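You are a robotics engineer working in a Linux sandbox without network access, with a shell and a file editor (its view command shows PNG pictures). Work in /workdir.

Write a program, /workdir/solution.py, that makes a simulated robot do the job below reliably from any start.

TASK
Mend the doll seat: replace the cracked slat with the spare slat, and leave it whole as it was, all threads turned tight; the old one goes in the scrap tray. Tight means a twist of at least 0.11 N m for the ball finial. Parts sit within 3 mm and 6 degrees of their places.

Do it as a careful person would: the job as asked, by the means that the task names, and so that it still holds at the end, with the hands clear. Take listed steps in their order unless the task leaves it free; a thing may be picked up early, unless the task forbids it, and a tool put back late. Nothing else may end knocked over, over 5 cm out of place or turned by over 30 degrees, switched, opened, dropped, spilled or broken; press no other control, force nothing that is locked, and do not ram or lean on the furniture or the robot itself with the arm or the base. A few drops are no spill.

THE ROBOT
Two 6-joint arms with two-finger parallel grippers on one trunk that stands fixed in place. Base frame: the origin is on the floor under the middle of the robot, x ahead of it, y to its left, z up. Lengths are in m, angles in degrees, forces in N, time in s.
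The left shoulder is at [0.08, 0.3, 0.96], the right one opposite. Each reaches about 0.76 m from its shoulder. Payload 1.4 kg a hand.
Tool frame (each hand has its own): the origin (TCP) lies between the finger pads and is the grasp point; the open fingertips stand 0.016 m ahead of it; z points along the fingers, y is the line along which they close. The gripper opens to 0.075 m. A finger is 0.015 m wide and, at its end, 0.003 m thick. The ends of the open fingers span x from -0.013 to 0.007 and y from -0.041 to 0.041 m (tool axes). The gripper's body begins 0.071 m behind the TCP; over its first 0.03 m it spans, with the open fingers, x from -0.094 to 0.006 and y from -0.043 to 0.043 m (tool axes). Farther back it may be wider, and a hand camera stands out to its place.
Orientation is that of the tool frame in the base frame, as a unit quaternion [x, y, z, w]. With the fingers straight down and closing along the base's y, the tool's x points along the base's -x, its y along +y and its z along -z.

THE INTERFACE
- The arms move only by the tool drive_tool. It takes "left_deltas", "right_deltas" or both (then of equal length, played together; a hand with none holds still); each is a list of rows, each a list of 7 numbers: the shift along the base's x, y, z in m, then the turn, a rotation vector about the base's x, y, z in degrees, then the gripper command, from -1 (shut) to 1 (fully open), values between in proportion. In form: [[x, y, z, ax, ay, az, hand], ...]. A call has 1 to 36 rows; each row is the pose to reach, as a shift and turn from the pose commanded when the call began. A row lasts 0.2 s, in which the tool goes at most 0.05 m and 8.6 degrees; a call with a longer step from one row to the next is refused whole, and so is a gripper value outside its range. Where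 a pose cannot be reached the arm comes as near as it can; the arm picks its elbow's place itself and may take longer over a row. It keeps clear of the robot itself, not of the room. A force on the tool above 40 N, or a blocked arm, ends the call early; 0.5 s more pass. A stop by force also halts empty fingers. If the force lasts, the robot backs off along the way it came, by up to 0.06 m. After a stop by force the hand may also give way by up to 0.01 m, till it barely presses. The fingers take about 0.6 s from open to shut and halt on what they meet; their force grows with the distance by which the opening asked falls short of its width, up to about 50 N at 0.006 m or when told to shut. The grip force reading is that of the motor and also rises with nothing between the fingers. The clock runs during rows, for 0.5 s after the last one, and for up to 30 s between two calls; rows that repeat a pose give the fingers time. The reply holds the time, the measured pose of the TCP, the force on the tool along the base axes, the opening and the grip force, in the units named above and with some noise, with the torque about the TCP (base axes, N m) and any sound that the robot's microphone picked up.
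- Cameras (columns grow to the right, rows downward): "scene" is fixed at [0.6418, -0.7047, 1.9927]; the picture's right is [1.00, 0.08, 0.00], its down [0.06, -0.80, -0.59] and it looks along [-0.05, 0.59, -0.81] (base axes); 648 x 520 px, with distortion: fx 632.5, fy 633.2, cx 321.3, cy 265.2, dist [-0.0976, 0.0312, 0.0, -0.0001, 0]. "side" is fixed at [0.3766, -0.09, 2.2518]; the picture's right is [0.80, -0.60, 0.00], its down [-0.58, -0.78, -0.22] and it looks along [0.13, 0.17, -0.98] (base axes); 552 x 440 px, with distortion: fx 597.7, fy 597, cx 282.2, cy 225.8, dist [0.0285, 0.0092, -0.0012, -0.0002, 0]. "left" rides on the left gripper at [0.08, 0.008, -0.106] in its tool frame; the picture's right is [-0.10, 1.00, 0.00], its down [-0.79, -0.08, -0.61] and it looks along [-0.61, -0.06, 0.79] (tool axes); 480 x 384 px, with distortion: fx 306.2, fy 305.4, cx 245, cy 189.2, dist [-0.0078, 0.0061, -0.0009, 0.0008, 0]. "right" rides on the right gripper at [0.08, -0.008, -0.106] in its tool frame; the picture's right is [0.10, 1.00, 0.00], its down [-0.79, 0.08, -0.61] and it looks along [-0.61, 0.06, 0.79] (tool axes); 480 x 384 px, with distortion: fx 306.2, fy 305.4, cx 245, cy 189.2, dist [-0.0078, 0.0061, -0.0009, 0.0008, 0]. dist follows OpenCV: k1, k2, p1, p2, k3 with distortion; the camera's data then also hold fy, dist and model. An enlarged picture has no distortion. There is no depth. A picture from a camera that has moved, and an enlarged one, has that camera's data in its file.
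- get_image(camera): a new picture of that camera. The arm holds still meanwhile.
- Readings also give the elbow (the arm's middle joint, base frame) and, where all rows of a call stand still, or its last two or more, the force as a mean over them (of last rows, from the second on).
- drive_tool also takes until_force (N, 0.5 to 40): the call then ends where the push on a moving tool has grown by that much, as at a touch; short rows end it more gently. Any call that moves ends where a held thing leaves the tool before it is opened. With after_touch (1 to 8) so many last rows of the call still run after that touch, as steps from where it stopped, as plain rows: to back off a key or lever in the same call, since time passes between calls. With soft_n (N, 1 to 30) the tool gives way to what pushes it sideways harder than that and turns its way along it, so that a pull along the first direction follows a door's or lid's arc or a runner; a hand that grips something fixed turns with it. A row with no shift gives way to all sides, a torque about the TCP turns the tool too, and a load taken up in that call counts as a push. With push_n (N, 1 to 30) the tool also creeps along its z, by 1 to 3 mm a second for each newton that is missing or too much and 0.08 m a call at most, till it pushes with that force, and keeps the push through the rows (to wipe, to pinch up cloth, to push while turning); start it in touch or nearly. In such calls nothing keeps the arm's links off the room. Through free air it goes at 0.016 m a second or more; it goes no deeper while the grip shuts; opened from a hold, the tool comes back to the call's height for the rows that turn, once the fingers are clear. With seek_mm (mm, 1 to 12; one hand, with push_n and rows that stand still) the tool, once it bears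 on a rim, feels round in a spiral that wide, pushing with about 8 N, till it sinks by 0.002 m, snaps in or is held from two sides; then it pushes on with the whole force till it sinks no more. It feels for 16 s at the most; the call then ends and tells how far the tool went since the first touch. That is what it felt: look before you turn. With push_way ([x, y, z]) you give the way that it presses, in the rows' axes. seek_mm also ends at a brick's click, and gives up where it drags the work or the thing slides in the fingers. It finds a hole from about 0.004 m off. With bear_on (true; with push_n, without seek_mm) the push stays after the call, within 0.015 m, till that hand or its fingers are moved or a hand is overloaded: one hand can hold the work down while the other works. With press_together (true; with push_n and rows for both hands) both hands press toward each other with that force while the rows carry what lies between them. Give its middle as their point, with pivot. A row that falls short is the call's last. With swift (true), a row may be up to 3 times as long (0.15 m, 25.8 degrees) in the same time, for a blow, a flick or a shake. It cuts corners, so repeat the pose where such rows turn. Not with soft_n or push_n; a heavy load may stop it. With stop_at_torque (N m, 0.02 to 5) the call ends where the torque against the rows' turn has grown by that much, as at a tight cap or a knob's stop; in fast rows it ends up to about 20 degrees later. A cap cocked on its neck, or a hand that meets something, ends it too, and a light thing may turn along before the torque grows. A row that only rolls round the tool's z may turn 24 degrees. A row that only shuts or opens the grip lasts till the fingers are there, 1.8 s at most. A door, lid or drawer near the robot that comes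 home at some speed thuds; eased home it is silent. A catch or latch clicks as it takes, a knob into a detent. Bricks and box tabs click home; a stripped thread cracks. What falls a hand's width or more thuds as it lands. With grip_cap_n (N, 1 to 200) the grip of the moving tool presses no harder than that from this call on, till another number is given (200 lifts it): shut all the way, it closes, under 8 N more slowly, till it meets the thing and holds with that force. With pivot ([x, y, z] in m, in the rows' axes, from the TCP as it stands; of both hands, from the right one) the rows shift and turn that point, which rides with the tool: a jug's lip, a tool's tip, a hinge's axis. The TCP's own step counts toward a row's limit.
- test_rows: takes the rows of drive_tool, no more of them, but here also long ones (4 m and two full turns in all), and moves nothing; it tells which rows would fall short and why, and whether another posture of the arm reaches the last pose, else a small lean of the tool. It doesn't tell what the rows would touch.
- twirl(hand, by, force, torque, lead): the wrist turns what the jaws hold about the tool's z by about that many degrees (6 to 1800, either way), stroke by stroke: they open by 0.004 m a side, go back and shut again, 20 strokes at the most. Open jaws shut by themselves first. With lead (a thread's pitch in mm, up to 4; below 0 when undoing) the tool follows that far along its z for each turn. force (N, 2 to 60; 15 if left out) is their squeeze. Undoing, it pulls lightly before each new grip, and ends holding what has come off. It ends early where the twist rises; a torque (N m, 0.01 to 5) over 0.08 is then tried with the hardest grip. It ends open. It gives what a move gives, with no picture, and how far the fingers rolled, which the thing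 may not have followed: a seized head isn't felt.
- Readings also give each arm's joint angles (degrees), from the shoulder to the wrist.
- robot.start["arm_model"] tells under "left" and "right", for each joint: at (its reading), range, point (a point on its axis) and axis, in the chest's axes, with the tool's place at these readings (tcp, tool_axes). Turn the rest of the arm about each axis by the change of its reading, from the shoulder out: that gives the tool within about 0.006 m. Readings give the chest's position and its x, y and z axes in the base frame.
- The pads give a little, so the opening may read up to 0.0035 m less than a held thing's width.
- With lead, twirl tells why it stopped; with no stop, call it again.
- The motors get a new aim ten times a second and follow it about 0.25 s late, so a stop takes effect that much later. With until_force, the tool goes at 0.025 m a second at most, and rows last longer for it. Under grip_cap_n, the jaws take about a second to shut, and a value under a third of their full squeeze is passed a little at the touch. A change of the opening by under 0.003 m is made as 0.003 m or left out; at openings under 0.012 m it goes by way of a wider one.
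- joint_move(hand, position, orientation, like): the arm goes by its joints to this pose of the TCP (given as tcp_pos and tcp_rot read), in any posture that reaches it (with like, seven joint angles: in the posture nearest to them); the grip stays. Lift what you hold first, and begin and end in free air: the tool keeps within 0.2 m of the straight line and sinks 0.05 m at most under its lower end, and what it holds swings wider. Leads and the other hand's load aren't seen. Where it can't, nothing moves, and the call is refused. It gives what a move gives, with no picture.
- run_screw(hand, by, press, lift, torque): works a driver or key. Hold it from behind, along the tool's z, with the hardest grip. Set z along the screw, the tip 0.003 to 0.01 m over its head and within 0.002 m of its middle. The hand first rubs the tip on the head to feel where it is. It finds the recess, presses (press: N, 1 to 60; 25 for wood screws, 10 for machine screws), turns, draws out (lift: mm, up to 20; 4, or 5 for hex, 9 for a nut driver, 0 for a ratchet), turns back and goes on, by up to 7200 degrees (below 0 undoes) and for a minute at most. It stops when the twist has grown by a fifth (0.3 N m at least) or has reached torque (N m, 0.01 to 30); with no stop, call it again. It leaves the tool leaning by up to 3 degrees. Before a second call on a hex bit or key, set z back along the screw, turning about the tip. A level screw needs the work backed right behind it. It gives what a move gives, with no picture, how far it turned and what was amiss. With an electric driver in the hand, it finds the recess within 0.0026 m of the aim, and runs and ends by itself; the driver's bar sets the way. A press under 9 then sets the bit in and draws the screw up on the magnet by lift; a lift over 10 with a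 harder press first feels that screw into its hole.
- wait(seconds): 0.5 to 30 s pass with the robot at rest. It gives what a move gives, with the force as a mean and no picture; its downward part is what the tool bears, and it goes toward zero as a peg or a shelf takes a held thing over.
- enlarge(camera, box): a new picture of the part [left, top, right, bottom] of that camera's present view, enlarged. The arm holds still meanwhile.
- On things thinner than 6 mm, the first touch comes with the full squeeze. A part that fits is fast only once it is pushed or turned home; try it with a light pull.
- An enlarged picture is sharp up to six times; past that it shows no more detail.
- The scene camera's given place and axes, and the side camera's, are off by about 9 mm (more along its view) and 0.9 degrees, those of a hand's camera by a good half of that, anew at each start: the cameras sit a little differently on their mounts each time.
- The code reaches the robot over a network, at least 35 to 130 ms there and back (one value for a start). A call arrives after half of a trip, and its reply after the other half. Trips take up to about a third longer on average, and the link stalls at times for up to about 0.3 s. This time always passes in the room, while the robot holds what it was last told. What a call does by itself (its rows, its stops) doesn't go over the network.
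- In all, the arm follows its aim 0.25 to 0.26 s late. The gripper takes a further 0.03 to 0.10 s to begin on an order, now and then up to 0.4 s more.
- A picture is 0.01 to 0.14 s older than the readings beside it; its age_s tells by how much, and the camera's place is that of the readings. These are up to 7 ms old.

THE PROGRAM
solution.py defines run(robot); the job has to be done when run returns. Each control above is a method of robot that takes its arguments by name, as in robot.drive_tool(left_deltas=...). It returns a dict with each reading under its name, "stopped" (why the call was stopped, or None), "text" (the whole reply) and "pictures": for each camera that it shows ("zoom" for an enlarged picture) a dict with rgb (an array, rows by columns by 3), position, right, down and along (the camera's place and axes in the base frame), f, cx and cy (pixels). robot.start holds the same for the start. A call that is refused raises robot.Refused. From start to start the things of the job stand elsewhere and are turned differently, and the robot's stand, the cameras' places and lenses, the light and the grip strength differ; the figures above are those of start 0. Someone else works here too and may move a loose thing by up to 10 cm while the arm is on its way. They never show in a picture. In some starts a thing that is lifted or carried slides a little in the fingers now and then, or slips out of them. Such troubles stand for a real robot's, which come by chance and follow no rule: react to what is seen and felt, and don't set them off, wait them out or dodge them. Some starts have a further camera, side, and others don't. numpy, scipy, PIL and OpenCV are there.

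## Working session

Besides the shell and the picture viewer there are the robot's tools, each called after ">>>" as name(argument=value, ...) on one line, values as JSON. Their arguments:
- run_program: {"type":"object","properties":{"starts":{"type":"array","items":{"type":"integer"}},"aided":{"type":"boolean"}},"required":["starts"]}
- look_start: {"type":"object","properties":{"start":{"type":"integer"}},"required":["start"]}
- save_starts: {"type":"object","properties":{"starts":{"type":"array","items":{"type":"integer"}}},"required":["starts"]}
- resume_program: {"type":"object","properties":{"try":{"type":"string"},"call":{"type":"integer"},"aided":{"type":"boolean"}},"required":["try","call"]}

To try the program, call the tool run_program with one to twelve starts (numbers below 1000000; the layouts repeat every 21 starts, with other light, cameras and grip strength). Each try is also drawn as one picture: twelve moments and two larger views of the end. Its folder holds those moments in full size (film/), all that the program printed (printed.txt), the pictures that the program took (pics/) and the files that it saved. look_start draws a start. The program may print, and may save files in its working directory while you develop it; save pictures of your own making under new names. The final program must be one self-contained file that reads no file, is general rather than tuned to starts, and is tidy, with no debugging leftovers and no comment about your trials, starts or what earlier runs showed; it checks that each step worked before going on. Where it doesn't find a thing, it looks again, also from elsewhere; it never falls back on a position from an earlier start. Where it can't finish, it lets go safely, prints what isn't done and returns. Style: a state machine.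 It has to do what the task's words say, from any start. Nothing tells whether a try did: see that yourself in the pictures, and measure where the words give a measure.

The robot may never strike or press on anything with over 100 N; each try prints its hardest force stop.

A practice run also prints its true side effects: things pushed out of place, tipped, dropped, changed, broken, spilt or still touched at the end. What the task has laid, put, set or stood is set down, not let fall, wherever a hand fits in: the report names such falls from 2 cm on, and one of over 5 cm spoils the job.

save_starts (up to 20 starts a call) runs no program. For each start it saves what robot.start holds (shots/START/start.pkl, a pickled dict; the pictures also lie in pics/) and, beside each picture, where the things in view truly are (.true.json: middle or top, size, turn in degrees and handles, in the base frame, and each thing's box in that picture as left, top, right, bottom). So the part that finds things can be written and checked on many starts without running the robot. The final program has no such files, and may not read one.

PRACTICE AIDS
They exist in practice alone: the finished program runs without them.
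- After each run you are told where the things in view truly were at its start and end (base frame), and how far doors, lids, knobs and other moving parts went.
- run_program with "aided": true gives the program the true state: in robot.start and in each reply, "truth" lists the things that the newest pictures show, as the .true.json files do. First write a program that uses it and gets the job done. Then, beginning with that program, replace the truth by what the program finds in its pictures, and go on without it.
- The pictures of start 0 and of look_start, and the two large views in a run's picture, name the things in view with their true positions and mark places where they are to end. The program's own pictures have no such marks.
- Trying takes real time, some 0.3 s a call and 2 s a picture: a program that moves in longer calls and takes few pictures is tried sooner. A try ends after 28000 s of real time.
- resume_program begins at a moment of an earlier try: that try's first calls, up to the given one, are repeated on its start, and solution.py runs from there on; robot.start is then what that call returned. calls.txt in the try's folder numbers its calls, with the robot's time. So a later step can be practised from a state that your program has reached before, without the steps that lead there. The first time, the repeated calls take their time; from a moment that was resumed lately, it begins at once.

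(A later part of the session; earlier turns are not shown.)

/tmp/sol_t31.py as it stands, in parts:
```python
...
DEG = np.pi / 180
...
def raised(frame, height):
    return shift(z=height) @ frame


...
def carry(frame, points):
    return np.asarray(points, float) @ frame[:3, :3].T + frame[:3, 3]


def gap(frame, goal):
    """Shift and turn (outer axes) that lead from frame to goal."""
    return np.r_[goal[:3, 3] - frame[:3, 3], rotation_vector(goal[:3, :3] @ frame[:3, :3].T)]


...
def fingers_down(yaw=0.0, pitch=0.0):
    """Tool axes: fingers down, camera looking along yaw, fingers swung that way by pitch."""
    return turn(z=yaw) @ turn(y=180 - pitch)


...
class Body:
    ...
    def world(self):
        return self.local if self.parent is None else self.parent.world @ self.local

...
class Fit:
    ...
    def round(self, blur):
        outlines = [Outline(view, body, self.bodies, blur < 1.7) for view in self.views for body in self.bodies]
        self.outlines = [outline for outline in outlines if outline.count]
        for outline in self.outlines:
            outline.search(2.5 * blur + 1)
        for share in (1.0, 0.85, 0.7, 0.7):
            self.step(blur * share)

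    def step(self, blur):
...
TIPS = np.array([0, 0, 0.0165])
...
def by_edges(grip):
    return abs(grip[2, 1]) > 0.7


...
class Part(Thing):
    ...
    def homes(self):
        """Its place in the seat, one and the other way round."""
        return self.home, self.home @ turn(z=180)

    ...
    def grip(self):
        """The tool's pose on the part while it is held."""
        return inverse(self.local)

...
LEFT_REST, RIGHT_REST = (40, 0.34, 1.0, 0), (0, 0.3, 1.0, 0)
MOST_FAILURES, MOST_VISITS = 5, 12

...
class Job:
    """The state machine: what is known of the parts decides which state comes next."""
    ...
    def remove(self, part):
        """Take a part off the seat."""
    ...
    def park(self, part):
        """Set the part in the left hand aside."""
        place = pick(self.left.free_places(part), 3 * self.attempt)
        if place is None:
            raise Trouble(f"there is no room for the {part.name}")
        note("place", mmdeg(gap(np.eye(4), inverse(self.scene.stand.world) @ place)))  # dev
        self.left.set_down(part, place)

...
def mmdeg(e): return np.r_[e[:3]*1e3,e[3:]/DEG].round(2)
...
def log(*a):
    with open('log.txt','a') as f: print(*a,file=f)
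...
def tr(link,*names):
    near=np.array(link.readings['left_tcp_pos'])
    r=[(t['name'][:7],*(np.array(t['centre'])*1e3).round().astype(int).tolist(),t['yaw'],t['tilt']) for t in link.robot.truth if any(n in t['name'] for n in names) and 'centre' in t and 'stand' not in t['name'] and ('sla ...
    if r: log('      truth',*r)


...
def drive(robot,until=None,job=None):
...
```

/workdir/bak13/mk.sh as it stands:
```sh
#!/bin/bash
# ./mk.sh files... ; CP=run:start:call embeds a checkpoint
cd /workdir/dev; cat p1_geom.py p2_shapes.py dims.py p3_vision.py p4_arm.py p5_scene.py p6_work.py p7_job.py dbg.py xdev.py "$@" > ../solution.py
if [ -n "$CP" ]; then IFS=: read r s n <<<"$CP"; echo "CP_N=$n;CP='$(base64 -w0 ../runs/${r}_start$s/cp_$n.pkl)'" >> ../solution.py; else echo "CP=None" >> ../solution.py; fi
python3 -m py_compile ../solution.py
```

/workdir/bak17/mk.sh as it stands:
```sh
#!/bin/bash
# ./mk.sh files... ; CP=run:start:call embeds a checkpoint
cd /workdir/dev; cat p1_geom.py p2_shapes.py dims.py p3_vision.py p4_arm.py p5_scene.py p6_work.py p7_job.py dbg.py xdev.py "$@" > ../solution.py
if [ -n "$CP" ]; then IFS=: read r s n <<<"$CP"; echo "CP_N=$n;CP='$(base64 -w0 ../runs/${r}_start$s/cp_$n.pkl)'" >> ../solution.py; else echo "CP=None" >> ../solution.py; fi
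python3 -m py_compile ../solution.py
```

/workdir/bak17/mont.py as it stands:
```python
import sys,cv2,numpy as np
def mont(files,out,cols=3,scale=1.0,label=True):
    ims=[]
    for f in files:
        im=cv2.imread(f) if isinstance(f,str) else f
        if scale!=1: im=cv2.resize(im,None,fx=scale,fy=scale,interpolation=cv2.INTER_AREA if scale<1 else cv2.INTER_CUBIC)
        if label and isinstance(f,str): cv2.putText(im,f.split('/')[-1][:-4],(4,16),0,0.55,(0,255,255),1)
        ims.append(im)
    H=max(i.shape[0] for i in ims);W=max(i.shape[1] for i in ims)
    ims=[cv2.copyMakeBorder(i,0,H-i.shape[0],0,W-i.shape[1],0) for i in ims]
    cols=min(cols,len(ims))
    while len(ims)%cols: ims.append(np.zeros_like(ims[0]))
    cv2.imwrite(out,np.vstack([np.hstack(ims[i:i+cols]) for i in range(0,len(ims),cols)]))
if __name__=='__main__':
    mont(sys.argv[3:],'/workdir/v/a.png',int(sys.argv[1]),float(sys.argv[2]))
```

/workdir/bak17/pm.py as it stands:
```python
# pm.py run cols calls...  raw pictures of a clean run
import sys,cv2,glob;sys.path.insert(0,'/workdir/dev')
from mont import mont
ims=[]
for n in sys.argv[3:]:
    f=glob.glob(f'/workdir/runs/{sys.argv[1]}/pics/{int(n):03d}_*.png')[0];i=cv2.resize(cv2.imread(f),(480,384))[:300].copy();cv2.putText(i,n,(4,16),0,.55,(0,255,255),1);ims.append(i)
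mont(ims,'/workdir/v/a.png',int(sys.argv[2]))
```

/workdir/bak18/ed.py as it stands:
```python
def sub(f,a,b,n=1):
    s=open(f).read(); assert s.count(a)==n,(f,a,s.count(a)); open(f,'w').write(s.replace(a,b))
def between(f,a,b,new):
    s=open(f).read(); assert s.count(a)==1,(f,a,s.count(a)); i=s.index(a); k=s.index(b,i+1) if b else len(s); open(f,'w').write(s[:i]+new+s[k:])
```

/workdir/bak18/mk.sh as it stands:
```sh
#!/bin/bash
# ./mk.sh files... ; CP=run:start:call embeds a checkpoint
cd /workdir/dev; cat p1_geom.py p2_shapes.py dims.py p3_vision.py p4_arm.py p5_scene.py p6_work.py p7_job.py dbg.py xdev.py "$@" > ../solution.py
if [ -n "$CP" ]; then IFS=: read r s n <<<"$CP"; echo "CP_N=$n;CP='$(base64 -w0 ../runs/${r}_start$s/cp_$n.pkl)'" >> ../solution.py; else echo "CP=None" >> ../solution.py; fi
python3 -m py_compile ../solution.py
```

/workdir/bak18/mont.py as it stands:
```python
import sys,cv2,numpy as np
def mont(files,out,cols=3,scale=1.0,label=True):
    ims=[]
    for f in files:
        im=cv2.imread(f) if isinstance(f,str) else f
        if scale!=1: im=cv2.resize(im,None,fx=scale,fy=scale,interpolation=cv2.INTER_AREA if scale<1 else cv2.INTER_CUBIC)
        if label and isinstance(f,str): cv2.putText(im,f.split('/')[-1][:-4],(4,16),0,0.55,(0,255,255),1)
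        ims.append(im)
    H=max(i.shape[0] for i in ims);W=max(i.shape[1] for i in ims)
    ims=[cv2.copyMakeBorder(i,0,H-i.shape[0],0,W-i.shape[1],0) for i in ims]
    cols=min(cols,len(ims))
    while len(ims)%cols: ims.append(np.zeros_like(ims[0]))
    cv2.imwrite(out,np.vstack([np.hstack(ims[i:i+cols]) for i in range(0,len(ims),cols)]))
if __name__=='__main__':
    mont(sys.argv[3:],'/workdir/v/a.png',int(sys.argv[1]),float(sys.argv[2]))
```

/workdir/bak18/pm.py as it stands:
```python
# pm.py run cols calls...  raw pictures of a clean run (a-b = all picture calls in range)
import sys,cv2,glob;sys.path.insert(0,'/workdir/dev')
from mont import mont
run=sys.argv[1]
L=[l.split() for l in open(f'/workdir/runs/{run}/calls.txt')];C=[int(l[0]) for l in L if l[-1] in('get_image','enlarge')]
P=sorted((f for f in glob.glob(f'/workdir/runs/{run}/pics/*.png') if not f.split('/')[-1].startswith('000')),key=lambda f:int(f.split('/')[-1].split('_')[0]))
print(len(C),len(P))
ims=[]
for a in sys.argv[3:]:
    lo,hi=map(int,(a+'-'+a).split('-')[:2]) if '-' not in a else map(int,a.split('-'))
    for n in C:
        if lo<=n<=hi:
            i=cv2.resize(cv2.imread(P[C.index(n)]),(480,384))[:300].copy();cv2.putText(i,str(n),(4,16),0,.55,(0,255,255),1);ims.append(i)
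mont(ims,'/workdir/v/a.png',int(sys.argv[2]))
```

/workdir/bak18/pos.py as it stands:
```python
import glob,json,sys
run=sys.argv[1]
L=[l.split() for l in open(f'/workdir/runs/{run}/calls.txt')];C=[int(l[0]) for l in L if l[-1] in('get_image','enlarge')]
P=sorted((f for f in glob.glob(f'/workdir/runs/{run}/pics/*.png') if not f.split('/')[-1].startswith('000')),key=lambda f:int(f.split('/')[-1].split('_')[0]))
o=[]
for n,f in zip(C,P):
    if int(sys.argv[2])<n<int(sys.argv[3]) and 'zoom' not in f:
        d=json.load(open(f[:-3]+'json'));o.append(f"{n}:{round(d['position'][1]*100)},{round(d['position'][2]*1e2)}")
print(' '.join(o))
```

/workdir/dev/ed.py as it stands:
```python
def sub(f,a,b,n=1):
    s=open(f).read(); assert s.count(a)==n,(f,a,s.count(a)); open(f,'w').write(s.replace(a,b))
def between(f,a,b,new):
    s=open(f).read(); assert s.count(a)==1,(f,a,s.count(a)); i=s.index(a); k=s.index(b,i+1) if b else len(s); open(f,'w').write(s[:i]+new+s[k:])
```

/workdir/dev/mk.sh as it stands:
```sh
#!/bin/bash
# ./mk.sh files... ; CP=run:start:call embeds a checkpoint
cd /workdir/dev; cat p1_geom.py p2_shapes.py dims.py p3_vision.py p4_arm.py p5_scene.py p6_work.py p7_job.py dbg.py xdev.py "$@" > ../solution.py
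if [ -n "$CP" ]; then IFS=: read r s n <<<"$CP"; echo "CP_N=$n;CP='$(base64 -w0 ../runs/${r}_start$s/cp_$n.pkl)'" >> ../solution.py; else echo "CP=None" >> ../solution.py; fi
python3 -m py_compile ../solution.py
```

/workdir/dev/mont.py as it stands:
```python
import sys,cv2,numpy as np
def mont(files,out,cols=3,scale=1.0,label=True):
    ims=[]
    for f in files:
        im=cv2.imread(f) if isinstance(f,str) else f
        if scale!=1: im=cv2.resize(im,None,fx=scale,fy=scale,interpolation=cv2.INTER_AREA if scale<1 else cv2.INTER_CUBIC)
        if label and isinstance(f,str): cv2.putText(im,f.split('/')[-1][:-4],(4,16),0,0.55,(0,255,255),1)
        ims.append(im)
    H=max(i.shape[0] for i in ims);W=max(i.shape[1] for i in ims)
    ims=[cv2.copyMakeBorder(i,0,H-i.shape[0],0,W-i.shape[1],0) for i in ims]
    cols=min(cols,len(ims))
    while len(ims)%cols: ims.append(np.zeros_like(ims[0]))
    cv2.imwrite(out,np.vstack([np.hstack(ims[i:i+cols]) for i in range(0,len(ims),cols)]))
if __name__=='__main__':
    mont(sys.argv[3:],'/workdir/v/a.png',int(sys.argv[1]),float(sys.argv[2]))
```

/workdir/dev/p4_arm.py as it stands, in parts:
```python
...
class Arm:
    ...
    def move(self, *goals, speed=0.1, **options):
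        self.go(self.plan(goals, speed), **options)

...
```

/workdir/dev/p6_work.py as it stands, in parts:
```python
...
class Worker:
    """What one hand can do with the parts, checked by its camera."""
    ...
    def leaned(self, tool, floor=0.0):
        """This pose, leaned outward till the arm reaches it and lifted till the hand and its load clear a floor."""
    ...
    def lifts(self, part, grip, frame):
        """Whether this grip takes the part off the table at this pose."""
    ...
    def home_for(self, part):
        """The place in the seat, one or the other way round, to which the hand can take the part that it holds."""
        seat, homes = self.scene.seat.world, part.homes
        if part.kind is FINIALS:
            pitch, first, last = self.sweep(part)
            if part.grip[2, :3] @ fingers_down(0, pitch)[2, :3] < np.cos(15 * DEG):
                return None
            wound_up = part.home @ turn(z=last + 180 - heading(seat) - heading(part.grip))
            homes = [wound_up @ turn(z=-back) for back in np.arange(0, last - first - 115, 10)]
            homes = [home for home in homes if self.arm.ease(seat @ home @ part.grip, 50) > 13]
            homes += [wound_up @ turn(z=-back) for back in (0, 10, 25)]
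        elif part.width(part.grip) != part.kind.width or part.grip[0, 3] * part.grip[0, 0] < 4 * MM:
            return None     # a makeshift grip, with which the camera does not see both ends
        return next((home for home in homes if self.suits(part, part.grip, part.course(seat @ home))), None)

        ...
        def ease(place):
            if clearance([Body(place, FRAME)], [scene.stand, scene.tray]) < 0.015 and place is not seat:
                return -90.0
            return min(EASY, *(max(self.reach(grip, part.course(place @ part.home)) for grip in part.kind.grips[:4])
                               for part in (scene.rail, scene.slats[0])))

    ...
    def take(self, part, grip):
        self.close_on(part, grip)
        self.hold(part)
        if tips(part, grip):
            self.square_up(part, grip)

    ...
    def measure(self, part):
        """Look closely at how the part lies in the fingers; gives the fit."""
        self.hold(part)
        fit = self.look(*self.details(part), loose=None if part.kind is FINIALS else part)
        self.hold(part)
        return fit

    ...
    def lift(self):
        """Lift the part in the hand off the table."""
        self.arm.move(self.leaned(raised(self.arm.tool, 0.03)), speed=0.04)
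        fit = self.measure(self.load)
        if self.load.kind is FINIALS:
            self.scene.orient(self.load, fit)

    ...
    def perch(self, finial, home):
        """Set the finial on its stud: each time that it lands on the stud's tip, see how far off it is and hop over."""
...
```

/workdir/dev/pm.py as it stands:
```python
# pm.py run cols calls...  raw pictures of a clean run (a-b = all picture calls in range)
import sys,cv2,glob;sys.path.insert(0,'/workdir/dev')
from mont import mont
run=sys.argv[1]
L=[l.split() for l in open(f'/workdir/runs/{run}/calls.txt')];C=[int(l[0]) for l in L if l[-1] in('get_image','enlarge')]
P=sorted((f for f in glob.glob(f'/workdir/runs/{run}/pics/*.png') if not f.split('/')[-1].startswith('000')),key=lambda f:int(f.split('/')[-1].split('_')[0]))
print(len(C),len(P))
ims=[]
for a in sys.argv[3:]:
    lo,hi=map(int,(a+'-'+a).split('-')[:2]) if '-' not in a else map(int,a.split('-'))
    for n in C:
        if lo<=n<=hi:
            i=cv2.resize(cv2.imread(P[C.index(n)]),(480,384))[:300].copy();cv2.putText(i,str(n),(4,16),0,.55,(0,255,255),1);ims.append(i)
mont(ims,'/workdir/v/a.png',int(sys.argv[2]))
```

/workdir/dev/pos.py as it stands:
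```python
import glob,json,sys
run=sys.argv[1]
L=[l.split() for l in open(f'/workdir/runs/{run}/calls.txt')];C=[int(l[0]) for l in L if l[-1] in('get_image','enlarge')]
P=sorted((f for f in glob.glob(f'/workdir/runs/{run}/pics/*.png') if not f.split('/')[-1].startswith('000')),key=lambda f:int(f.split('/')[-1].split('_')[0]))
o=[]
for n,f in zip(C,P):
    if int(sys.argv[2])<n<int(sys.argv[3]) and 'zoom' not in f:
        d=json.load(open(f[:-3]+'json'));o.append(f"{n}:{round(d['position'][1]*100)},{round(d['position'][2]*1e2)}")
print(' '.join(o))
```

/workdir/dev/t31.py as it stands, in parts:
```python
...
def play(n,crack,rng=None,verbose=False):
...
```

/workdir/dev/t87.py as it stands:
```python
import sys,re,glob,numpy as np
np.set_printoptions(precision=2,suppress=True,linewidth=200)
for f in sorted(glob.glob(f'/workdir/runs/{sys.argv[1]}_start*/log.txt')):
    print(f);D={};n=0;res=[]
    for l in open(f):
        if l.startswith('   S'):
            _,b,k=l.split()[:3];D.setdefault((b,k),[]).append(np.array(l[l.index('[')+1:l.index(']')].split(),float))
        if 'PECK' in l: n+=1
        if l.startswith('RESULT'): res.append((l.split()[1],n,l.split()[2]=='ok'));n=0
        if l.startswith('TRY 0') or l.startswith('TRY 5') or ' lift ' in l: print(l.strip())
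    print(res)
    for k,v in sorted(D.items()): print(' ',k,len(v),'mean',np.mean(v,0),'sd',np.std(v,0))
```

```bash
cd /workdir/dev; python3 - <<'E'
from ed import *
sub('p6_work.py','''            homes = [home for home in homes if self.arm.ease(seat @ home @ part.grip, 50) > 13]
''','''            homes.sort(key=lambda home: -min(13, self.arm.ease(seat @ home @ part.grip, 50)))
''')
E
cat > e32.py <<'E'
_perform=Job.perform;DONE=set()
def forced(j,part,lean):
    w=j.left;out=(part.world[:3,3]-w.arm.chain.points[0])*[1,1,0]
    G=[g for g in part.kind.makeshifts if abs(abs(g[2,1])-np.sin(lean*DEG))<.02 and (part.world[:3,1]*g[1,2])@out>0 and w.lifts(part,g,part.world)]
    log('FORCED',part.name,lean,len(G))
    if G:
        def leanfetch(p):
            w.take(p,G[0]);log('GRIP',mmdeg(gap(fingers_down(),p.grip)),w.arm.opening);w.lift();log('GRIP',mmdeg(gap(fingers_down(),p.grip)),w.arm.opening);tr(w.arm.link,p.name[-4:])
        _perform(j,(leanfetch,part))
        if not j.upset: _perform(j,(j.park,part))
def perform(j,step):
    _perform(j,step);w=j.left
    if j.upset or step in DONE: return
    DONE.add(step)
    if step==(j.remove,j.scene.finials[1]):
        f=step[1]
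        for k in range(3):
            try:
                w.perch(f,w.home_for(f));log('RESULT',0,'ok')
            except Trouble as e: log('RESULT',0,e)
            w.arm.move(w.leaned(raised(w.arm.tool,.02)),speed=.02);w.measure(f)
    if step==(j.park,j.scene.rail): forced(j,j.scene.rail,25)
    if step==(j.park,j.scene.slats[2]): forced(j,step[1],25)
Job.perform=perform
def run(robot): drive(robot)
E
./mk.sh e32.py
```

```text
(no output)
```

>>> run_program(starts=[109,101,103,105], aided=true)

```text
start 109: the program ran to its end; ended at 964 s after 599 calls; force stops 0; side effects: none; picture: runs/079_start109/film.png
truly, at the start (base frame, m): doll seat frame middle [0.444, 0.078, 0.815], turned 2.0 degrees; spare slat middle [0.199, 0.287, 0.746], turned -37.0 degrees; back slat middle [0.442, 0.137, 0.835], turned 2.0 degrees; back slat middle [0.442, 0.137, 0.869], turned 2.0 degrees; top rail middle [0.442, 0.137, 0.903], turned 2.0 degrees; ball finial middle [0.37, 0.134, 0.916], turned 2.0 degrees; ball finial middle [0.514, 0.14, 0.916], turned 2.0 degrees; cracked slat middle [0.442, 0.137, 0.801], turned 2.0 degrees; scrap top [0.636, -0.122, 0.724], turned -56.0 degrees; slat stand middle [0.216, 0.311, 0.73], turned -37.0 degrees; scrap tray middle [0.636, -0.122, 0.737], turned -56.0 degrees
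truly, at the end (base frame, m): doll seat frame middle [0.458, 0.098, 0.815], turned 5.0 degrees; back slat middle [0.453, 0.157, 0.835], turned 5.0 degrees; back slat middle [0.453, 0.157, 0.869], turned 5.0 degrees; top rail middle [0.4, 0.485, 0.736], turned -37.0 degrees; ball finial middle [0.484, 0.356, 0.735], turned 56.0 degrees; ball finial middle [0.442, 0.535, 0.735], turned 28.0 degrees; cracked slat middle [0.453, 0.157, 0.801], turned 6.0 degrees; scrap top [0.636, -0.122, 0.724], turned -56.0 degrees; slat stand middle [0.216, 0.311, 0.73], turned -37.0 degrees; spindle stand middle [0.467, 0.375, 0.42], turned -45.0 degrees; scrap tray middle [0.636, -0.122, 0.737], turned -56.0 degrees
EXC AttributeError("Can't get local object 'forced.<locals>.leanfetch'")

start 101: the program ran to its end; ended at 1584 s after 988 calls; force stops 0; side effects: none; picture: runs/079_start101/film.png
truly, at the start (base frame, m): doll seat frame middle [0.468, 0.306, 0.815], turned -86.0 degrees; spare slat middle [0.21, 0.453, 0.746], turned -46.0 degrees; back slat middle [0.527, 0.311, 0.835], turned -86.0 degrees; back slat middle [0.527, 0.311, 0.869], turned -86.0 degrees; top rail middle [0.527, 0.311, 0.903], turned -86.0 degrees; ball finial middle [0.521, 0.382, 0.916], turned -86.0 degrees; ball finial middle [0.532, 0.239, 0.916], turned -86.0 degrees; cracked slat middle [0.527, 0.311, 0.801], turned -86.0 degrees; scrap top [0.654, 0.015, 0.724], turned -67.0 degrees; slat stand middle [0.231, 0.474, 0.73], turned -46.0 degrees; scrap tray middle [0.654, 0.015, 0.737], turned -67.0 degrees
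truly, at the end (base frame, m): doll seat frame middle [0.338, 0.713, 0.792], turned -13.0 degrees; spare slat middle [0.181, 0.427, 0.746], turned -42.0 degrees; back slat middle [0.342, 0.734, 0.732], turned -13.0 degrees; back slat middle [0.35, 0.767, 0.732], turned -13.0 degrees; top rail middle [0.358, 0.799, 0.731], turned -13.0 degrees; ball finial middle [0.53, 0.581, 0.734], turned 9.0 degrees; ball finial middle [0.432, 0.8, 0.732], turned -13.0 degrees; cracked slat middle [0.335, 0.7, 0.732], turned -13.0 degrees; scrap top [0.654, 0.015, 0.724], turned -67.0 degrees; slat stand middle [0.202, 0.45, 0.73], turned -42.0 degrees
park: the slat stand is not to be seen
search: the slat stand is not to be seen
park: the slat stand is not to be seen
park: the slat stand is not to be seen
park: the left hand does not get where it should
park: the left hand does not get where it should
park: the left hand does not get where it should
Not done: the cracked slat is not in the scrap tray; the right finial is not in its place; the left finial is not in its place; the spare slat is not in its place; the right finial is not tight; the left finial is not tight; the seat is not back where it stood

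start 103: the program ran to its end; ended at 934 s after 586 calls; force stops 0; side effects: none; picture: runs/079_start103/film.png
truly, at the start (base frame, m): doll seat frame middle [0.513, 0.309, 0.815], turned 12.0 degrees; spare slat middle [0.216, 0.444, 0.746], turned -63.0 degrees; back slat middle [0.501, 0.367, 0.835], turned 12.0 degrees; back slat middle [0.501, 0.367, 0.869], turned 12.0 degrees; top rail middle [0.501, 0.367, 0.903], turned 12.0 degrees; ball finial middle [0.43, 0.352, 0.916], turned 12.0 degrees; ball finial middle [0.571, 0.382, 0.916], turned 12.0 degrees; cracked slat middle [0.501, 0.367, 0.801], turned 12.0 degrees; scrap top [0.61, -0.006, 0.724], turned -46.0 degrees; slat stand middle [0.243, 0.457, 0.73], turned -63.0 degrees; glue bottle middle [0.28, 0.945, 1.106], turned -45.0 degrees; scrap tray middle [0.61, -0.006, 0.737], turned -46.0 degrees
truly, at the end (base frame, m): doll seat frame middle [0.507, 0.319, 0.815], turned 9.0 degrees; spare slat middle [0.216, 0.444, 0.746], turned -63.0 degrees; back slat middle [0.498, 0.377, 0.835], turned 9.0 degrees; back slat middle [0.498, 0.377, 0.869], turned 9.0 degrees; top rail middle [0.484, 0.532, 0.736], turned -64.0 degrees; ball finial middle [0.339, 0.404, 0.744], turned 135.0 degrees; ball finial middle [0.569, 0.499, 0.735], turned -19.0 degrees; cracked slat middle [0.497, 0.377, 0.801], turned 9.0 degrees; scrap top [0.61, -0.006, 0.724], turned -46.0 degrees; slat stand middle [0.243, 0.457, 0.73], turned -63.0 degrees; spindle stand middle [0.467, 0.516, 0.42], turned -45.0 degrees
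EXC AttributeError("Can't get local object 'forced.<locals>.leanfetch'")

start 105: the program ran to its end; ended at 935 s after 594 calls; force stops 0; side effects: none; picture: runs/079_start105/film.png
truly, at the start (base frame, m): doll seat frame middle [0.509, 0.222, 0.815], turned 30.0 degrees; spare slat middle [0.203, 0.344, 0.746], turned -63.0 degrees; back slat middle [0.479, 0.273, 0.835], turned 30.0 degrees; back slat middle [0.479, 0.273, 0.869], turned 30.0 degrees; top rail middle [0.479, 0.273, 0.903], turned 30.0 degrees; ball finial middle [0.417, 0.237, 0.916], turned 30.0 degrees; ball finial middle [0.542, 0.309, 0.916], turned 30.0 degrees; cracked slat middle [0.479, 0.273, 0.801], turned 30.0 degrees; scrap top [0.683, -0.094, 0.724], turned -41.0 degrees; slat stand middle [0.23, 0.358, 0.73], turned -63.0 degrees; scrap tray middle [0.683, -0.094, 0.737], turned -41.0 degrees
truly, at the end (base frame, m): doll seat frame middle [0.522, 0.244, 0.815], turned 37.0 degrees; spare slat middle [0.203, 0.344, 0.746], turned -63.0 degrees; back slat middle [0.486, 0.291, 0.835], turned 37.0 degrees; back slat middle [0.486, 0.291, 0.869], turned 38.0 degrees; top rail middle [0.455, 0.469, 0.736], turned -64.0 degrees; ball finial middle [0.497, 0.513, 0.735], turned 116.0 degrees; ball finial middle [0.529, 0.462, 0.735], turned 20.0 degrees; cracked slat middle [0.486, 0.291, 0.801], turned 37.0 degrees; scrap top [0.683, -0.094, 0.724], turned -41.0 degrees; slat stand middle [0.23, 0.358, 0.73], turned -63.0 degrees
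EXC AttributeError("Can't get local object 'forced.<locals>.leanfetch'")
```

```bash
cd /workdir/dev; cp final.py ../solution.py; python3 t87.py 079; for s in 109 103 105; do sed -n '/FORCED/,$p' ../runs/079_start$s/log.txt | grep -v "^ *File\|^    [a-z~^P]\|Traceback\|align" | cut -c1-170 | tail -13 | head -9; done; grep -A1 "PECK\|RESULT" ../runs/079_start101/log.txt | cut -c1-190 | tail -14;  sed -n '/RESULT/,$p' ../runs/079_start101/log.txt | grep -B4 -A3 "park left" | cut -c1-170 | head -9
```

```text
/workdir/runs/079_start101/log.txt
423 lift 16.6 hand 9.2
697 lift 18.2 hand 10.8
[('0', 2, True), ('0', 2, True), ('0', 0, False)]
/workdir/runs/079_start103/log.txt
341 lift 15.2 hand 8.7
684 lift 16.2 hand 8.6
[('0', 2, True), ('0', 2, True), ('0', 2, True)]
/workdir/runs/079_start105/log.txt
344 lift 14.8 hand 7.9
697 lift 16.4 hand 10.0
[('0', 2, True), ('0', 2, True), ('0', 2, True)]
/workdir/runs/079_start109/log.txt
352 lift 22.1 hand 15.0
693 lift 16.2 hand 8.9
[('0', 2, True), ('0', 3, True), ('0', 3, True)]
958 sink 3.4 of 8.5
960 sink 0.8 of 8.5
      look#596 [-1.  -0.   0.4  2.9  0.8 -1. ] seat [459. 158.] 8 stand:76/83 toprai:50/50 leftfi:31/33
961 down [ 6.28 -0.24 -1.29 -1.53  3.4  -0.67]
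      truth ('top rai', 401, 486, 737, -37.0, 4)
      look#599 [-1.1 -0.4  0.4  2.7  0.6 -0.9] seat [458. 160.] 9 seat:15/16 stand:82/88 toprai:93/109 leftfi:28/30
         ~~~~~^^
       ~~~~~~~~~^^^^^^^^^^^^
    JOB[0]=job;STEP[:]=tag,0;job.link.robot.seen=[];checkpoint(job,tag)
928 sink 6.4 of 12.8
930 sink 0.5 of 12.8
      look#583 [-1.1  0.2  0.3 -1.6 -1.8 -0.2] seat [500. 380.] 10 seat:17/17 stand:87/87 toprai:71/71 leftfi:27/28
931 down [ 4.86  3.07  5.57 -0.61  1.25 -0.16]
      truth ('top rai', 484, 532, 738, -64.0, 2)
      look#586 [-0.9  0.4  0.3 -1.5 -1.3 -0.1] seat [500. 382.] 10 seat:26/27 stand:88/88 toprai:66/68 rightf:7/8 leftfi:8/10
         ~~~~~^^
       ~~~~~~~~~^^^^^^^^^^^^
    JOB[0]=job;STEP[:]=tag,0;job.link.robot.seen=[];checkpoint(job,tag)
929 sink 6.7 of 10.6
931 sink 1.9 of 10.6
      look#591 [ 0.6  0.2 -0.5  1.5  2.   1.6] seat [491. 293.] 38 stand:83/84 toprai:86/88 rightf:31/33 leftfi:27/32
932 down [ 7.07  4.45  4.14 -1.01  1.77 -0.28]
      truth ('top rai', 455, 469, 737, -64.0, 3)
      look#594 [ 0.6  0.4 -0.6  1.5  1.9  1.6] seat [491. 294.] 38 seat:8/8 stand:85/89 toprai:107/114 rightf:27/28 leftfi:21/28
         ~~~~~^^
       ~~~~~~~~~^^^^^^^^^^^^
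    JOB[0]=job;STEP[:]=tag,0;job.link.robot.seen=[];checkpoint(job,tag)
      truth ('doll se', 438, 287, 815, -59.0, 0) ('ball fi', 530, 519, 735, -31.0, 0) ('ball fi', 526, 256, 922, 12.0, 0)
RESULT 0 ok
      look#409 [-0.3  0.1  0.5  3.5 -1.3  0.3] seat [489. 329.] -59 seat:126/130 stand:60/60 cracke:18/21 toprai:93/93 leftfi:106/108
--
762 PECK [-0.75  3.35  2.28] spot [0.92 3.29] cot 0.74 drop 0.00 next [ 0.3 -0. ]
      truth ('doll se', 438, 287, 815, -60.0, 0) ('ball fi', 530, 519, 735, -31.0, 0) ('ball fi', 523, 257, 925, 12.0, 2)
--
774 PECK [-1.65 -0.2  -1.4 ] spot [-0.89 -0.24] cot 0.73 drop 2.44 next [ 0.3 -0. ]
      truth ('doll se', 438, 288, 815, -59.0, 0) ('ball fi', 530, 519, 735, -31.0, 0) ('ball fi', 526, 256, 922, 11.0, 0)
RESULT 0 ok
      look#447 [-0.7  1.3  0.4  3.7 -0.8  0.1] seat [494. 328.] -59 seat:125/127 stand:57/62 cracke:29/34 toprai:45/52 leftfi:121/122
--
RESULT 0 the left arm cannot reach [0.58 0.28 0.94]
      look#469 [-10.2   5.8  11.9  -1.6   8.1 -10.1] seat [557. 344.] -66 seat:119/120 stand:0/25 cracke:16/22 toprai:51/54 leftfi:103/104
      look#466 [-8.7  5.1 11.6  0.   7.6 -8.2] seat [557. 341.] -65 seat:108/111 stand:0/27 cracke:12/19 toprai:23/23 leftfi:22/22
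799 align [-0.8   2.04  9.52 -1.49  0.71 -0.94]
RESULT 0 the left arm cannot reach [0.58 0.28 0.94]
      look#469 [-10.2   5.8  11.9  -1.6   8.1 -10.1] seat [557. 344.] -66 seat:119/120 stand:0/25 cracke:16/22 toprai:51/54 leftfi:103/104
## cp 469 park left finial t=803.1
803 place [ 90.    60.     9.     0.12  -0.11 -63.5 ]
      look#474 [-10.2   5.8  11.9  -1.6   8.1 -10.1] seat [557. 342.] -66 seat:0/75 stand:9/87 cracke:0/33 middle:0/29 topsla:0/13 toprai:0/22 rightf:0/3 leftfi:18/19
TROUBLE 811.8 park Missing('the slat stand is not to be seen') ['park', 'set_down', 'travel', 'look', 'look']
--
```

```bash
cd /workdir/dev; grep "## cp" ../runs/079_start103/log.txt | tail -2; cat > e33.py <<'E'
def forced(j,part,lean,k=0):
    w=j.left;out=(part.world[:3,3]-w.arm.chain.points[0])*[1,1,0]
    G=[g for g in part.kind.makeshifts if abs(abs(g[2,1])-np.sin(lean*DEG))<.02 and (part.world[:3,1]*g[1,2])@out>0 and w.lifts(part,g,part.world)]
    log('FORCED',part.name,lean,len(G))
    if G:
        w.take(part,G[k]);log('GRIP',mmdeg(gap(G[k],part.grip)),w.arm.opening);w.lift();log('GRIP',mmdeg(gap(G[k],part.grip)),w.arm.opening,w.home_for(part) is None);tr(w.arm.link,part.name[-4:])
        j.park(part)
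def run(robot):
    j=drive(robot,'remove top slat');sc=j.scene
    forced(j,sc.rail,25);forced(j,sc.rail,12,-1)
    j.remove(sc.slats[2]);j.park(sc.slats[2])
    forced(j,sc.slats[2],25);forced(j,sc.slats[2],12,-1)
E
N=$(grep "## cp" ../runs/079_start103/log.txt | tail -1 | awk '{print $3}'); CP=079:103:$N ./mk.sh e33.py; echo $N
```

```text
## cp 502 remove top rail t=842.0
## cp 514 park top rail t=858.0
514
```

>>> resume_program(try="079_start103", call=514, aided=true)

```text
start 103: the program ran to its end; ended at 1130 s after 269 calls; force stops 0; side effects: none; picture: runs/080_start103/film.png
truly, at the start (base frame, m): doll seat frame middle [0.513, 0.309, 0.815], turned 12.0 degrees; spare slat middle [0.216, 0.444, 0.746], turned -63.0 degrees; back slat middle [0.501, 0.367, 0.835], turned 12.0 degrees; back slat middle [0.501, 0.367, 0.869], turned 12.0 degrees; top rail middle [0.501, 0.367, 0.903], turned 12.0 degrees; ball finial middle [0.43, 0.352, 0.916], turned 12.0 degrees; ball finial middle [0.571, 0.382, 0.916], turned 12.0 degrees; cracked slat middle [0.501, 0.367, 0.801], turned 12.0 degrees; scrap top [0.61, -0.006, 0.724], turned -46.0 degrees; slat stand middle [0.243, 0.457, 0.73], turned -63.0 degrees; glue bottle middle [0.28, 0.945, 1.106], turned -45.0 degrees; scrap tray middle [0.61, -0.006, 0.737], turned -46.0 degrees
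truly, at the end (base frame, m): doll seat frame middle [0.507, 0.319, 0.815], turned 9.0 degrees; spare slat middle [0.216, 0.444, 0.746], turned -63.0 degrees; back slat middle [0.498, 0.377, 0.835], turned 9.0 degrees; back slat middle [0.481, 0.533, 0.737], turned 117.0 degrees; top rail middle [0.422, 0.547, 0.736], turned -64.0 degrees; ball finial middle [0.339, 0.404, 0.744], turned 135.0 degrees; ball finial middle [0.569, 0.499, 0.735], turned -19.0 degrees; cracked slat middle [0.498, 0.377, 0.801], turned 9.0 degrees; scrap top [0.61, -0.006, 0.724], turned -46.0 degrees; slat stand middle [0.243, 0.457, 0.73], turned -63.0 degrees; spindle stand middle [0.467, 0.516, 0.42], turned -45.0 degrees
```

```bash
cd /workdir/dev; cp final.py ../solution.py; R=$(ls -d ../runs/*start103* | tail -1); echo $R; grep -A1 "FORCED\|GRIP\| down " $R/log.txt | cut -c1-170
```

```text
../runs/080_start103
876 down [ 3.27  1.33  5.21 -0.92  0.78  0.04]
      truth ('top rai', 481, 531, 739, -63.0, 2)
--
FORCED top rail 25 7
      look#545 [-0.8  0.3 -0.  -0.6 -1.6  0.2] seat [499. 381.] 10 seat:83/88 stand:60/60 cracke:21/25 middle:16/18 topsla:6/10 toprai:67/68 leftfi:13/13
--
GRIP [ -0.18   6.74   0.91 -24.17  -0.22  -0.05] 0.0069
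      look#577 [-0.9 -0.  -0.6 -1.9 -0.7  0.4] seat [499. 381.] 10 seat:7/7 stand:86/86 toprai:260/262 leftfi:49/58
GRIP [ -0.51   7.09  -0.67 -24.71  -1.08  -0.74] 0.0069 True
      truth ('top rai', 483, 532, 767, -62.0, 26)
--
933 down [ 5.09  3.41  6.41 -0.33  1.24 -0.04]
      truth ('top rai', 485, 531, 738, -64.0, 2)
--
FORCED top rail 12 4
      look#609 [-0.7  0.6  0.2 -1.3 -1.7  0.1] seat [499. 382.] 10 seat:121/130 stand:43/43 tray:6/10 cracke:31/36 middle:32/32 topsla:27/27 toprai:21/23 rightf:15/18 lef
--
GRIP [ -0.01   3.29   0.6  -11.92   1.14   0.12] 0.0071
      look#629 [-0.4  0.6  0.2 -0.8 -0.6 -0.6] seat [498. 382.] 11 seat:57/72 stand:100/100 toprai:275/280 leftfi:45/51
GRIP [ -0.62   3.97   0.97 -12.79   2.23  -0.25] 0.0069 True
      truth ('top rai', 485, 531, 764, -64.0, 12)
--
984 down [ 1.47  0.34  2.68 -1.    2.7  -0.18]
      truth ('top rai', 422, 547, 737, -64.0, 3)
--
1030 down [ 5.78  3.19  3.98 -1.13  0.45 -0.  ]
      truth ('back sl', 483, 532, 737, -63.0, 3)
--
FORCED top slat 25 9
      look#699 [-0.5  0.5 -0.1 -0.7 -1.4  0.3] seat [499. 381.] 10 seat:85/88 stand:61/61 cracke:18/20 middle:9/12 topsla:62/62 toprai:62/64 leftfi:12/12
--
GRIP [  0.62   6.75   0.72 -24.17   0.74   0.15] 0.0069
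      look#715 [-0.4  0.6 -0.7 -1.6 -0.6  0.3] seat [500. 381.] 10 seat:3/3 stand:75/75 topsla:163/176 toprai:139/139 leftfi:37/43
GRIP [  0.96   7.45   4.05 -25.53  -0.12  -0.59] 0.0069 True
      truth ('back sl', 490, 536, 769, -63.0, 28)
--
1077 down [ 5.51  2.35  5.32 -1.03  1.07 -0.21]
      truth ('back sl', 483, 531, 738, -64.0, 3)
--
FORCED top slat 12 6
      look#749 [-0.6  0.7  0.1 -1.3 -1.7 -0. ] seat [499. 381.] 10 seat:153/160 stand:35/35 tray:14/18 cracke:39/45 middle:39/39 topsla:7/7 rightf:6/6 leftfi:9/11
--
GRIP [  0.27   3.29  -0.34 -11.91   0.76   0.08] 0.0071
      look#763 [-0.4  0.8 -0.1 -1.  -0.8 -0.1] seat [499. 382.] 11 seat:65/71 stand:149/149 topsla:246/246 toprai:170/170 leftfi:50/55
GRIP [ -0.78   3.92   0.06 -12.92   1.35  -0.6 ] 0.0071 True
      truth ('back sl', 481, 530, 766, -63.0, 13)
--
1126 down [ 6.42  1.21  3.96  0.68  1.57 -0.01]
      truth ('back sl', 481, 534, 738, 117.0, 2)
```

```bash
cd /workdir/dev; python3 pos.py 076_start100 520 640; python3 pos.py 076_start107 560 1400 | tr ' ' '\n' | awk -F: '{split($2,a,","); if (a[2]<90) printf "%s ", $0}'
```

```text
521:51,86 522:51,86 526:52,85 532:52,84 535:52,87 539:24,106 541:24,92 543:24,89 548:24,89 550:24,89 552:24,93 554:24,96 556:24,99 558:24,103 561:10,109 567:-15,109 569:-11,108 571:-6,109 573:-6,108 580:-6,109 587:-6,108 594:-6,109 596:-6,109 601:-6,109 606:-24,104 608:-22,85 609:-22,85 616:-22,83 625:-8,101 627:-8,84 628:-8,84 635:-9,79
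596:-10,86 597:-10,86 604:-9,82 616:52,88 623:53,88 625:53,84 632:53,85 634:53,85 636:53,88 705:61,86 707:61,83 709:61,83 711:61,86 791:63,86 793:63,83 799:63,83 801:63,83 803:63,86 873:66,87 880:66,86 882:66,86 889:66,86 891:66,83 898:66,83 900:66,83 902:66,86 1040:43,81 1042:42,81 1049:42,81 1051:42,79 1058:42,79 1065:42,79 1067:42,79 1069:42,82 1309:39,88 1311:40,87 1313:40,84 1315:40,84 1317:40,85 1319:40,84 1326:40,85 1333:40,85 1340:40,85 1346:40,85 1353:39,84 1355:40,85 1362:40,85 1369:39,85 1371:39,85 1378:39,85 1385:40,85 
```

```bash
cd /workdir/dev; python3 pm.py 076_start100 4 606 608 616 635; cp ../v/a.png ../v/b.png; python3 pm.py 076_start107 4 1313 1333 1362 1385; python3 -c "
import cv2,numpy as np
cv2.imwrite('/workdir/v/a.png',np.vstack([cv2.imread('/workdir/v/b.png'),cv2.imread('/workdir/v/a.png')]))"
```

```text
512 512
498 498
```

View /workdir/v/a.png

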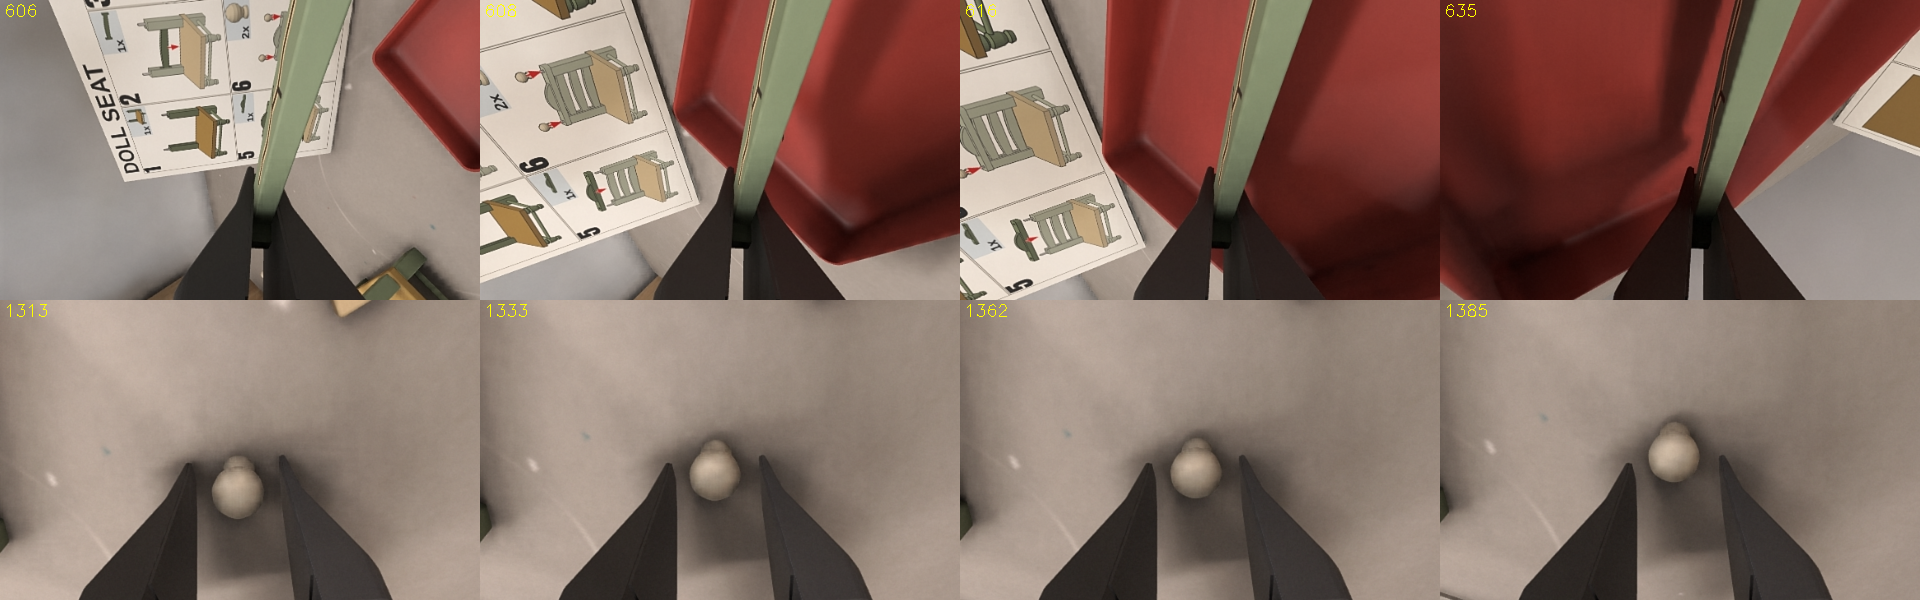

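```bash
cd /workdir/dev; sed -i 's/^MOST_FAILURES, MOST_VISITS = 5, 12/MOST_FAILURES, MOST_VISITS = 6, 12/' p7_job.py; ./mk.sh e26.py; cp ../solution.py /tmp/sol_t31.py; python3 fin.py; python3 lint.py; cp final.py ../solution.py
(OMP_NUM_THREADS=1 timeout 550 python3 t54.py 0 > /tmp/a0 2>&1 &  OMP_NUM_THREADS=1 timeout 550 python3 t54.py 1 > /tmp/a1 2>&1; wait); cat /tmp/a0 /tmp/a1 | cut -c1-12 | tr '\n' ';'
```

```text
2693 lines
[]
unused globals []
unused attrs set()
unused locals guesses {'score'}
[]
0 True 29 rf;2 True 27 rf;4 True 29 rf;6 True 27 rf;8 True 29 rf;10 True 29 r;12 True 27 r;14 True 27 r;16 True 29 r;18 True 29 r;20 True 27 r;1 True 29 rf;3 True 27 rf;5 True 29 rf;7 True 29 rf;9 True 29 rf;11 True 27 r;13 True 29 r;15 True 27 r;17 True 30 r;19 True 29 r;
```

```bash
cd /workdir/dev; (OMP_NUM_THREADS=1 timeout 170 python3 t31.py 0 12 > /tmp/a0 2>&1 &  OMP_NUM_THREADS=1 timeout 170 python3 t31.py 12 24 > /tmp/a1 2>&1; wait); cat /tmp/a0 /tmp/a1 | sed 's/np.float64//; s/array//' | cut -c1-150
```

```text
0 True ('top rail', ([0.47, 0.41]), (0.42), 24) fetc:tr hand:tr hand:tr fit:tr fetc:lf fit:lf 
1 True ('lowest slat', ([0.43, 0.21]), (0.38), 17) fetc:ls park:ls fetc:ls hand:ls scra:ls fetc:ss 
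2 True ('left finial', ([0.44, 0.32]), (0.38), 40) fetc:lf park:lf fetc:lf park:lf fetc:lf fit:lf 
3 True ('top rail', ([0.51, 0.25]), (0.46), 10) fetc:tr hand:tr hand:tr fit:tr fetc:lf fit:lf 
4 True ('middle slat', ([0.36, 0.23]), (0.31), 17) fetc:ms hand:ms hand:ms fit:ms fetc:ts fit:ts 
5 False ('middle slat', ([0.38, 0.23]), (0.33), 12) fetc:ms hand:ms hand:ms the hands find no way to pass the middle slat
6 True ('lowest slat', ([0.46, 0.41]), (0.42), 4) fetc:ls hand:ls scra:ls fetc:ss fit:ss fetc:ms 
7 True ('left finial', ([0.46, 0.26]), (0.4), 33) fetc:lf park:lf fetc:lf park:lf fetc:lf fit:lf 
8 True ('middle slat', ([0.43, 0.29]), (0.37), 14) fetc:ms hand:ms hand:ms fit:ms fetc:ts fit:ts 
9 True ('lowest slat', ([0.45, 0.19]), (0.4), 12) fetc:ls hand:ls scra:ls fetc:ss park:ss fetc:ss 
10 False ('top slat', ([0.39, 0.2 ]), (0.35), 13) fetc:ts the top slat is out of reach
11 True ('left finial', ([0.51, 0.31]), (0.45), 32) remo:tr park:tr remo:ts park:ts remo:ms park:ms 
12 False ('middle slat', ([0.56, 0.21]), (0.51), 20) fetc:ms the middle slat is out of reach
13 True ('top rail', ([0.57, 0.17]), (0.53), 42) fetc:tr hand:tr hand:tr fit:tr fetc:lf fit:lf 
14 True ('left finial', ([0.48, 0.32]), (0.42), 21) remo:tr park:tr remo:ts park:ts remo:ms park:ms 
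15 True ('right finial', ([0.49, 0.44]), (0.45), 85) fetc:rf park:rf fetc:rf fit:rf insp 
16 True ('spare slat', ([0.48, 0.39]), (0.42), 9) fetc:ss hand:ss hand:ss fit:ss fetc:ms fit:ms 
17 True ('middle slat', ([0.6 , 0.36]), (0.55), 41) fetc:ms hand:ms hand:ms fit:ms fetc:ts fit:ts 
18 True ('top rail', ([0.32, 0.47]), (0.3), 20) fetc:tr hand:tr hand:tr fit:tr fetc:lf fit:lf 
19 True ('spare slat', ([0.41, 0.63]), (0.49), 22) fetc:ss hand:ss hand:ss park:ss fetc:ss fit:ss 
20 True ('left finial', ([0.57, 0.35]), (0.51), 54) fetc:lf park:lf fetc:lf fit:lf fetc:rf fit:rf 
21 True ('top slat', ([0.39, 0.53]), (0.4), 19) fetc:ts hand:ts hand:ts park:ts remo:ms park:ms 
22 False ('top slat', ([0.54, 0.18]), (0.49), 15) fetc:ts the top slat is out of reach
23 True ('right finial', ([0.55, 0.33]), (0.49), 64) remo:lf park:lf remo:tr park:tr remo:ts park:ts 
```

```bash
cd /workdir/dev; cat > t90.py <<'E'
exec(open('t31.py').read().split("if __name__")[0])
_t=take
def take2(w,part,grip):
    _t(w,part,grip)
    if by_edges(grip): print(w.arm.side,(carry(grip,TIPS)*1e3).round(),'z',grip[:3,2].round(2),'x',grip[:3,0].round(2),'->',part.grip[:3,2].round(2))
Worker.take=Worker.take_over=take2
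for i in (5,4,8): print(play(i%21,0,np.random.default_rng(i))[0])
E
python3 t90.py
```

```text
left [-32.   1.  18.] z [-0.   -0.97  0.22] x [-1.  0. -0.] -> [-0. -1.  0.]
right [37. 11. 18.] z [ 0.45  0.89 -0.  ] x [-0.89  0.45 -0.  ] -> [ 0.45  0.89 -0.  ]
False
left [32.  0. 18.] z [-0.26 -0.97 -0.  ] x [ 0.97 -0.26 -0.  ] -> [-0.26 -0.97 -0.  ]
True
left [32.  0. 18.] z [-0. -1. -0.] x [ 1. -0. -0.] -> [-0. -1. -0.]
True
```

```bash
cd /workdir/dev; cp final.py ../solution.py; mkdir -p ../bak19; cp *.py *.sh ../bak19/; cd ..; python3 -c "import solution; print('ok')"; diff bak18/final.py solution.py | grep -c '^[<>]'; grep -n "note(\|# dev\|BRACE\|END_GRIPS" solution.py
```

```text
ok
79
```

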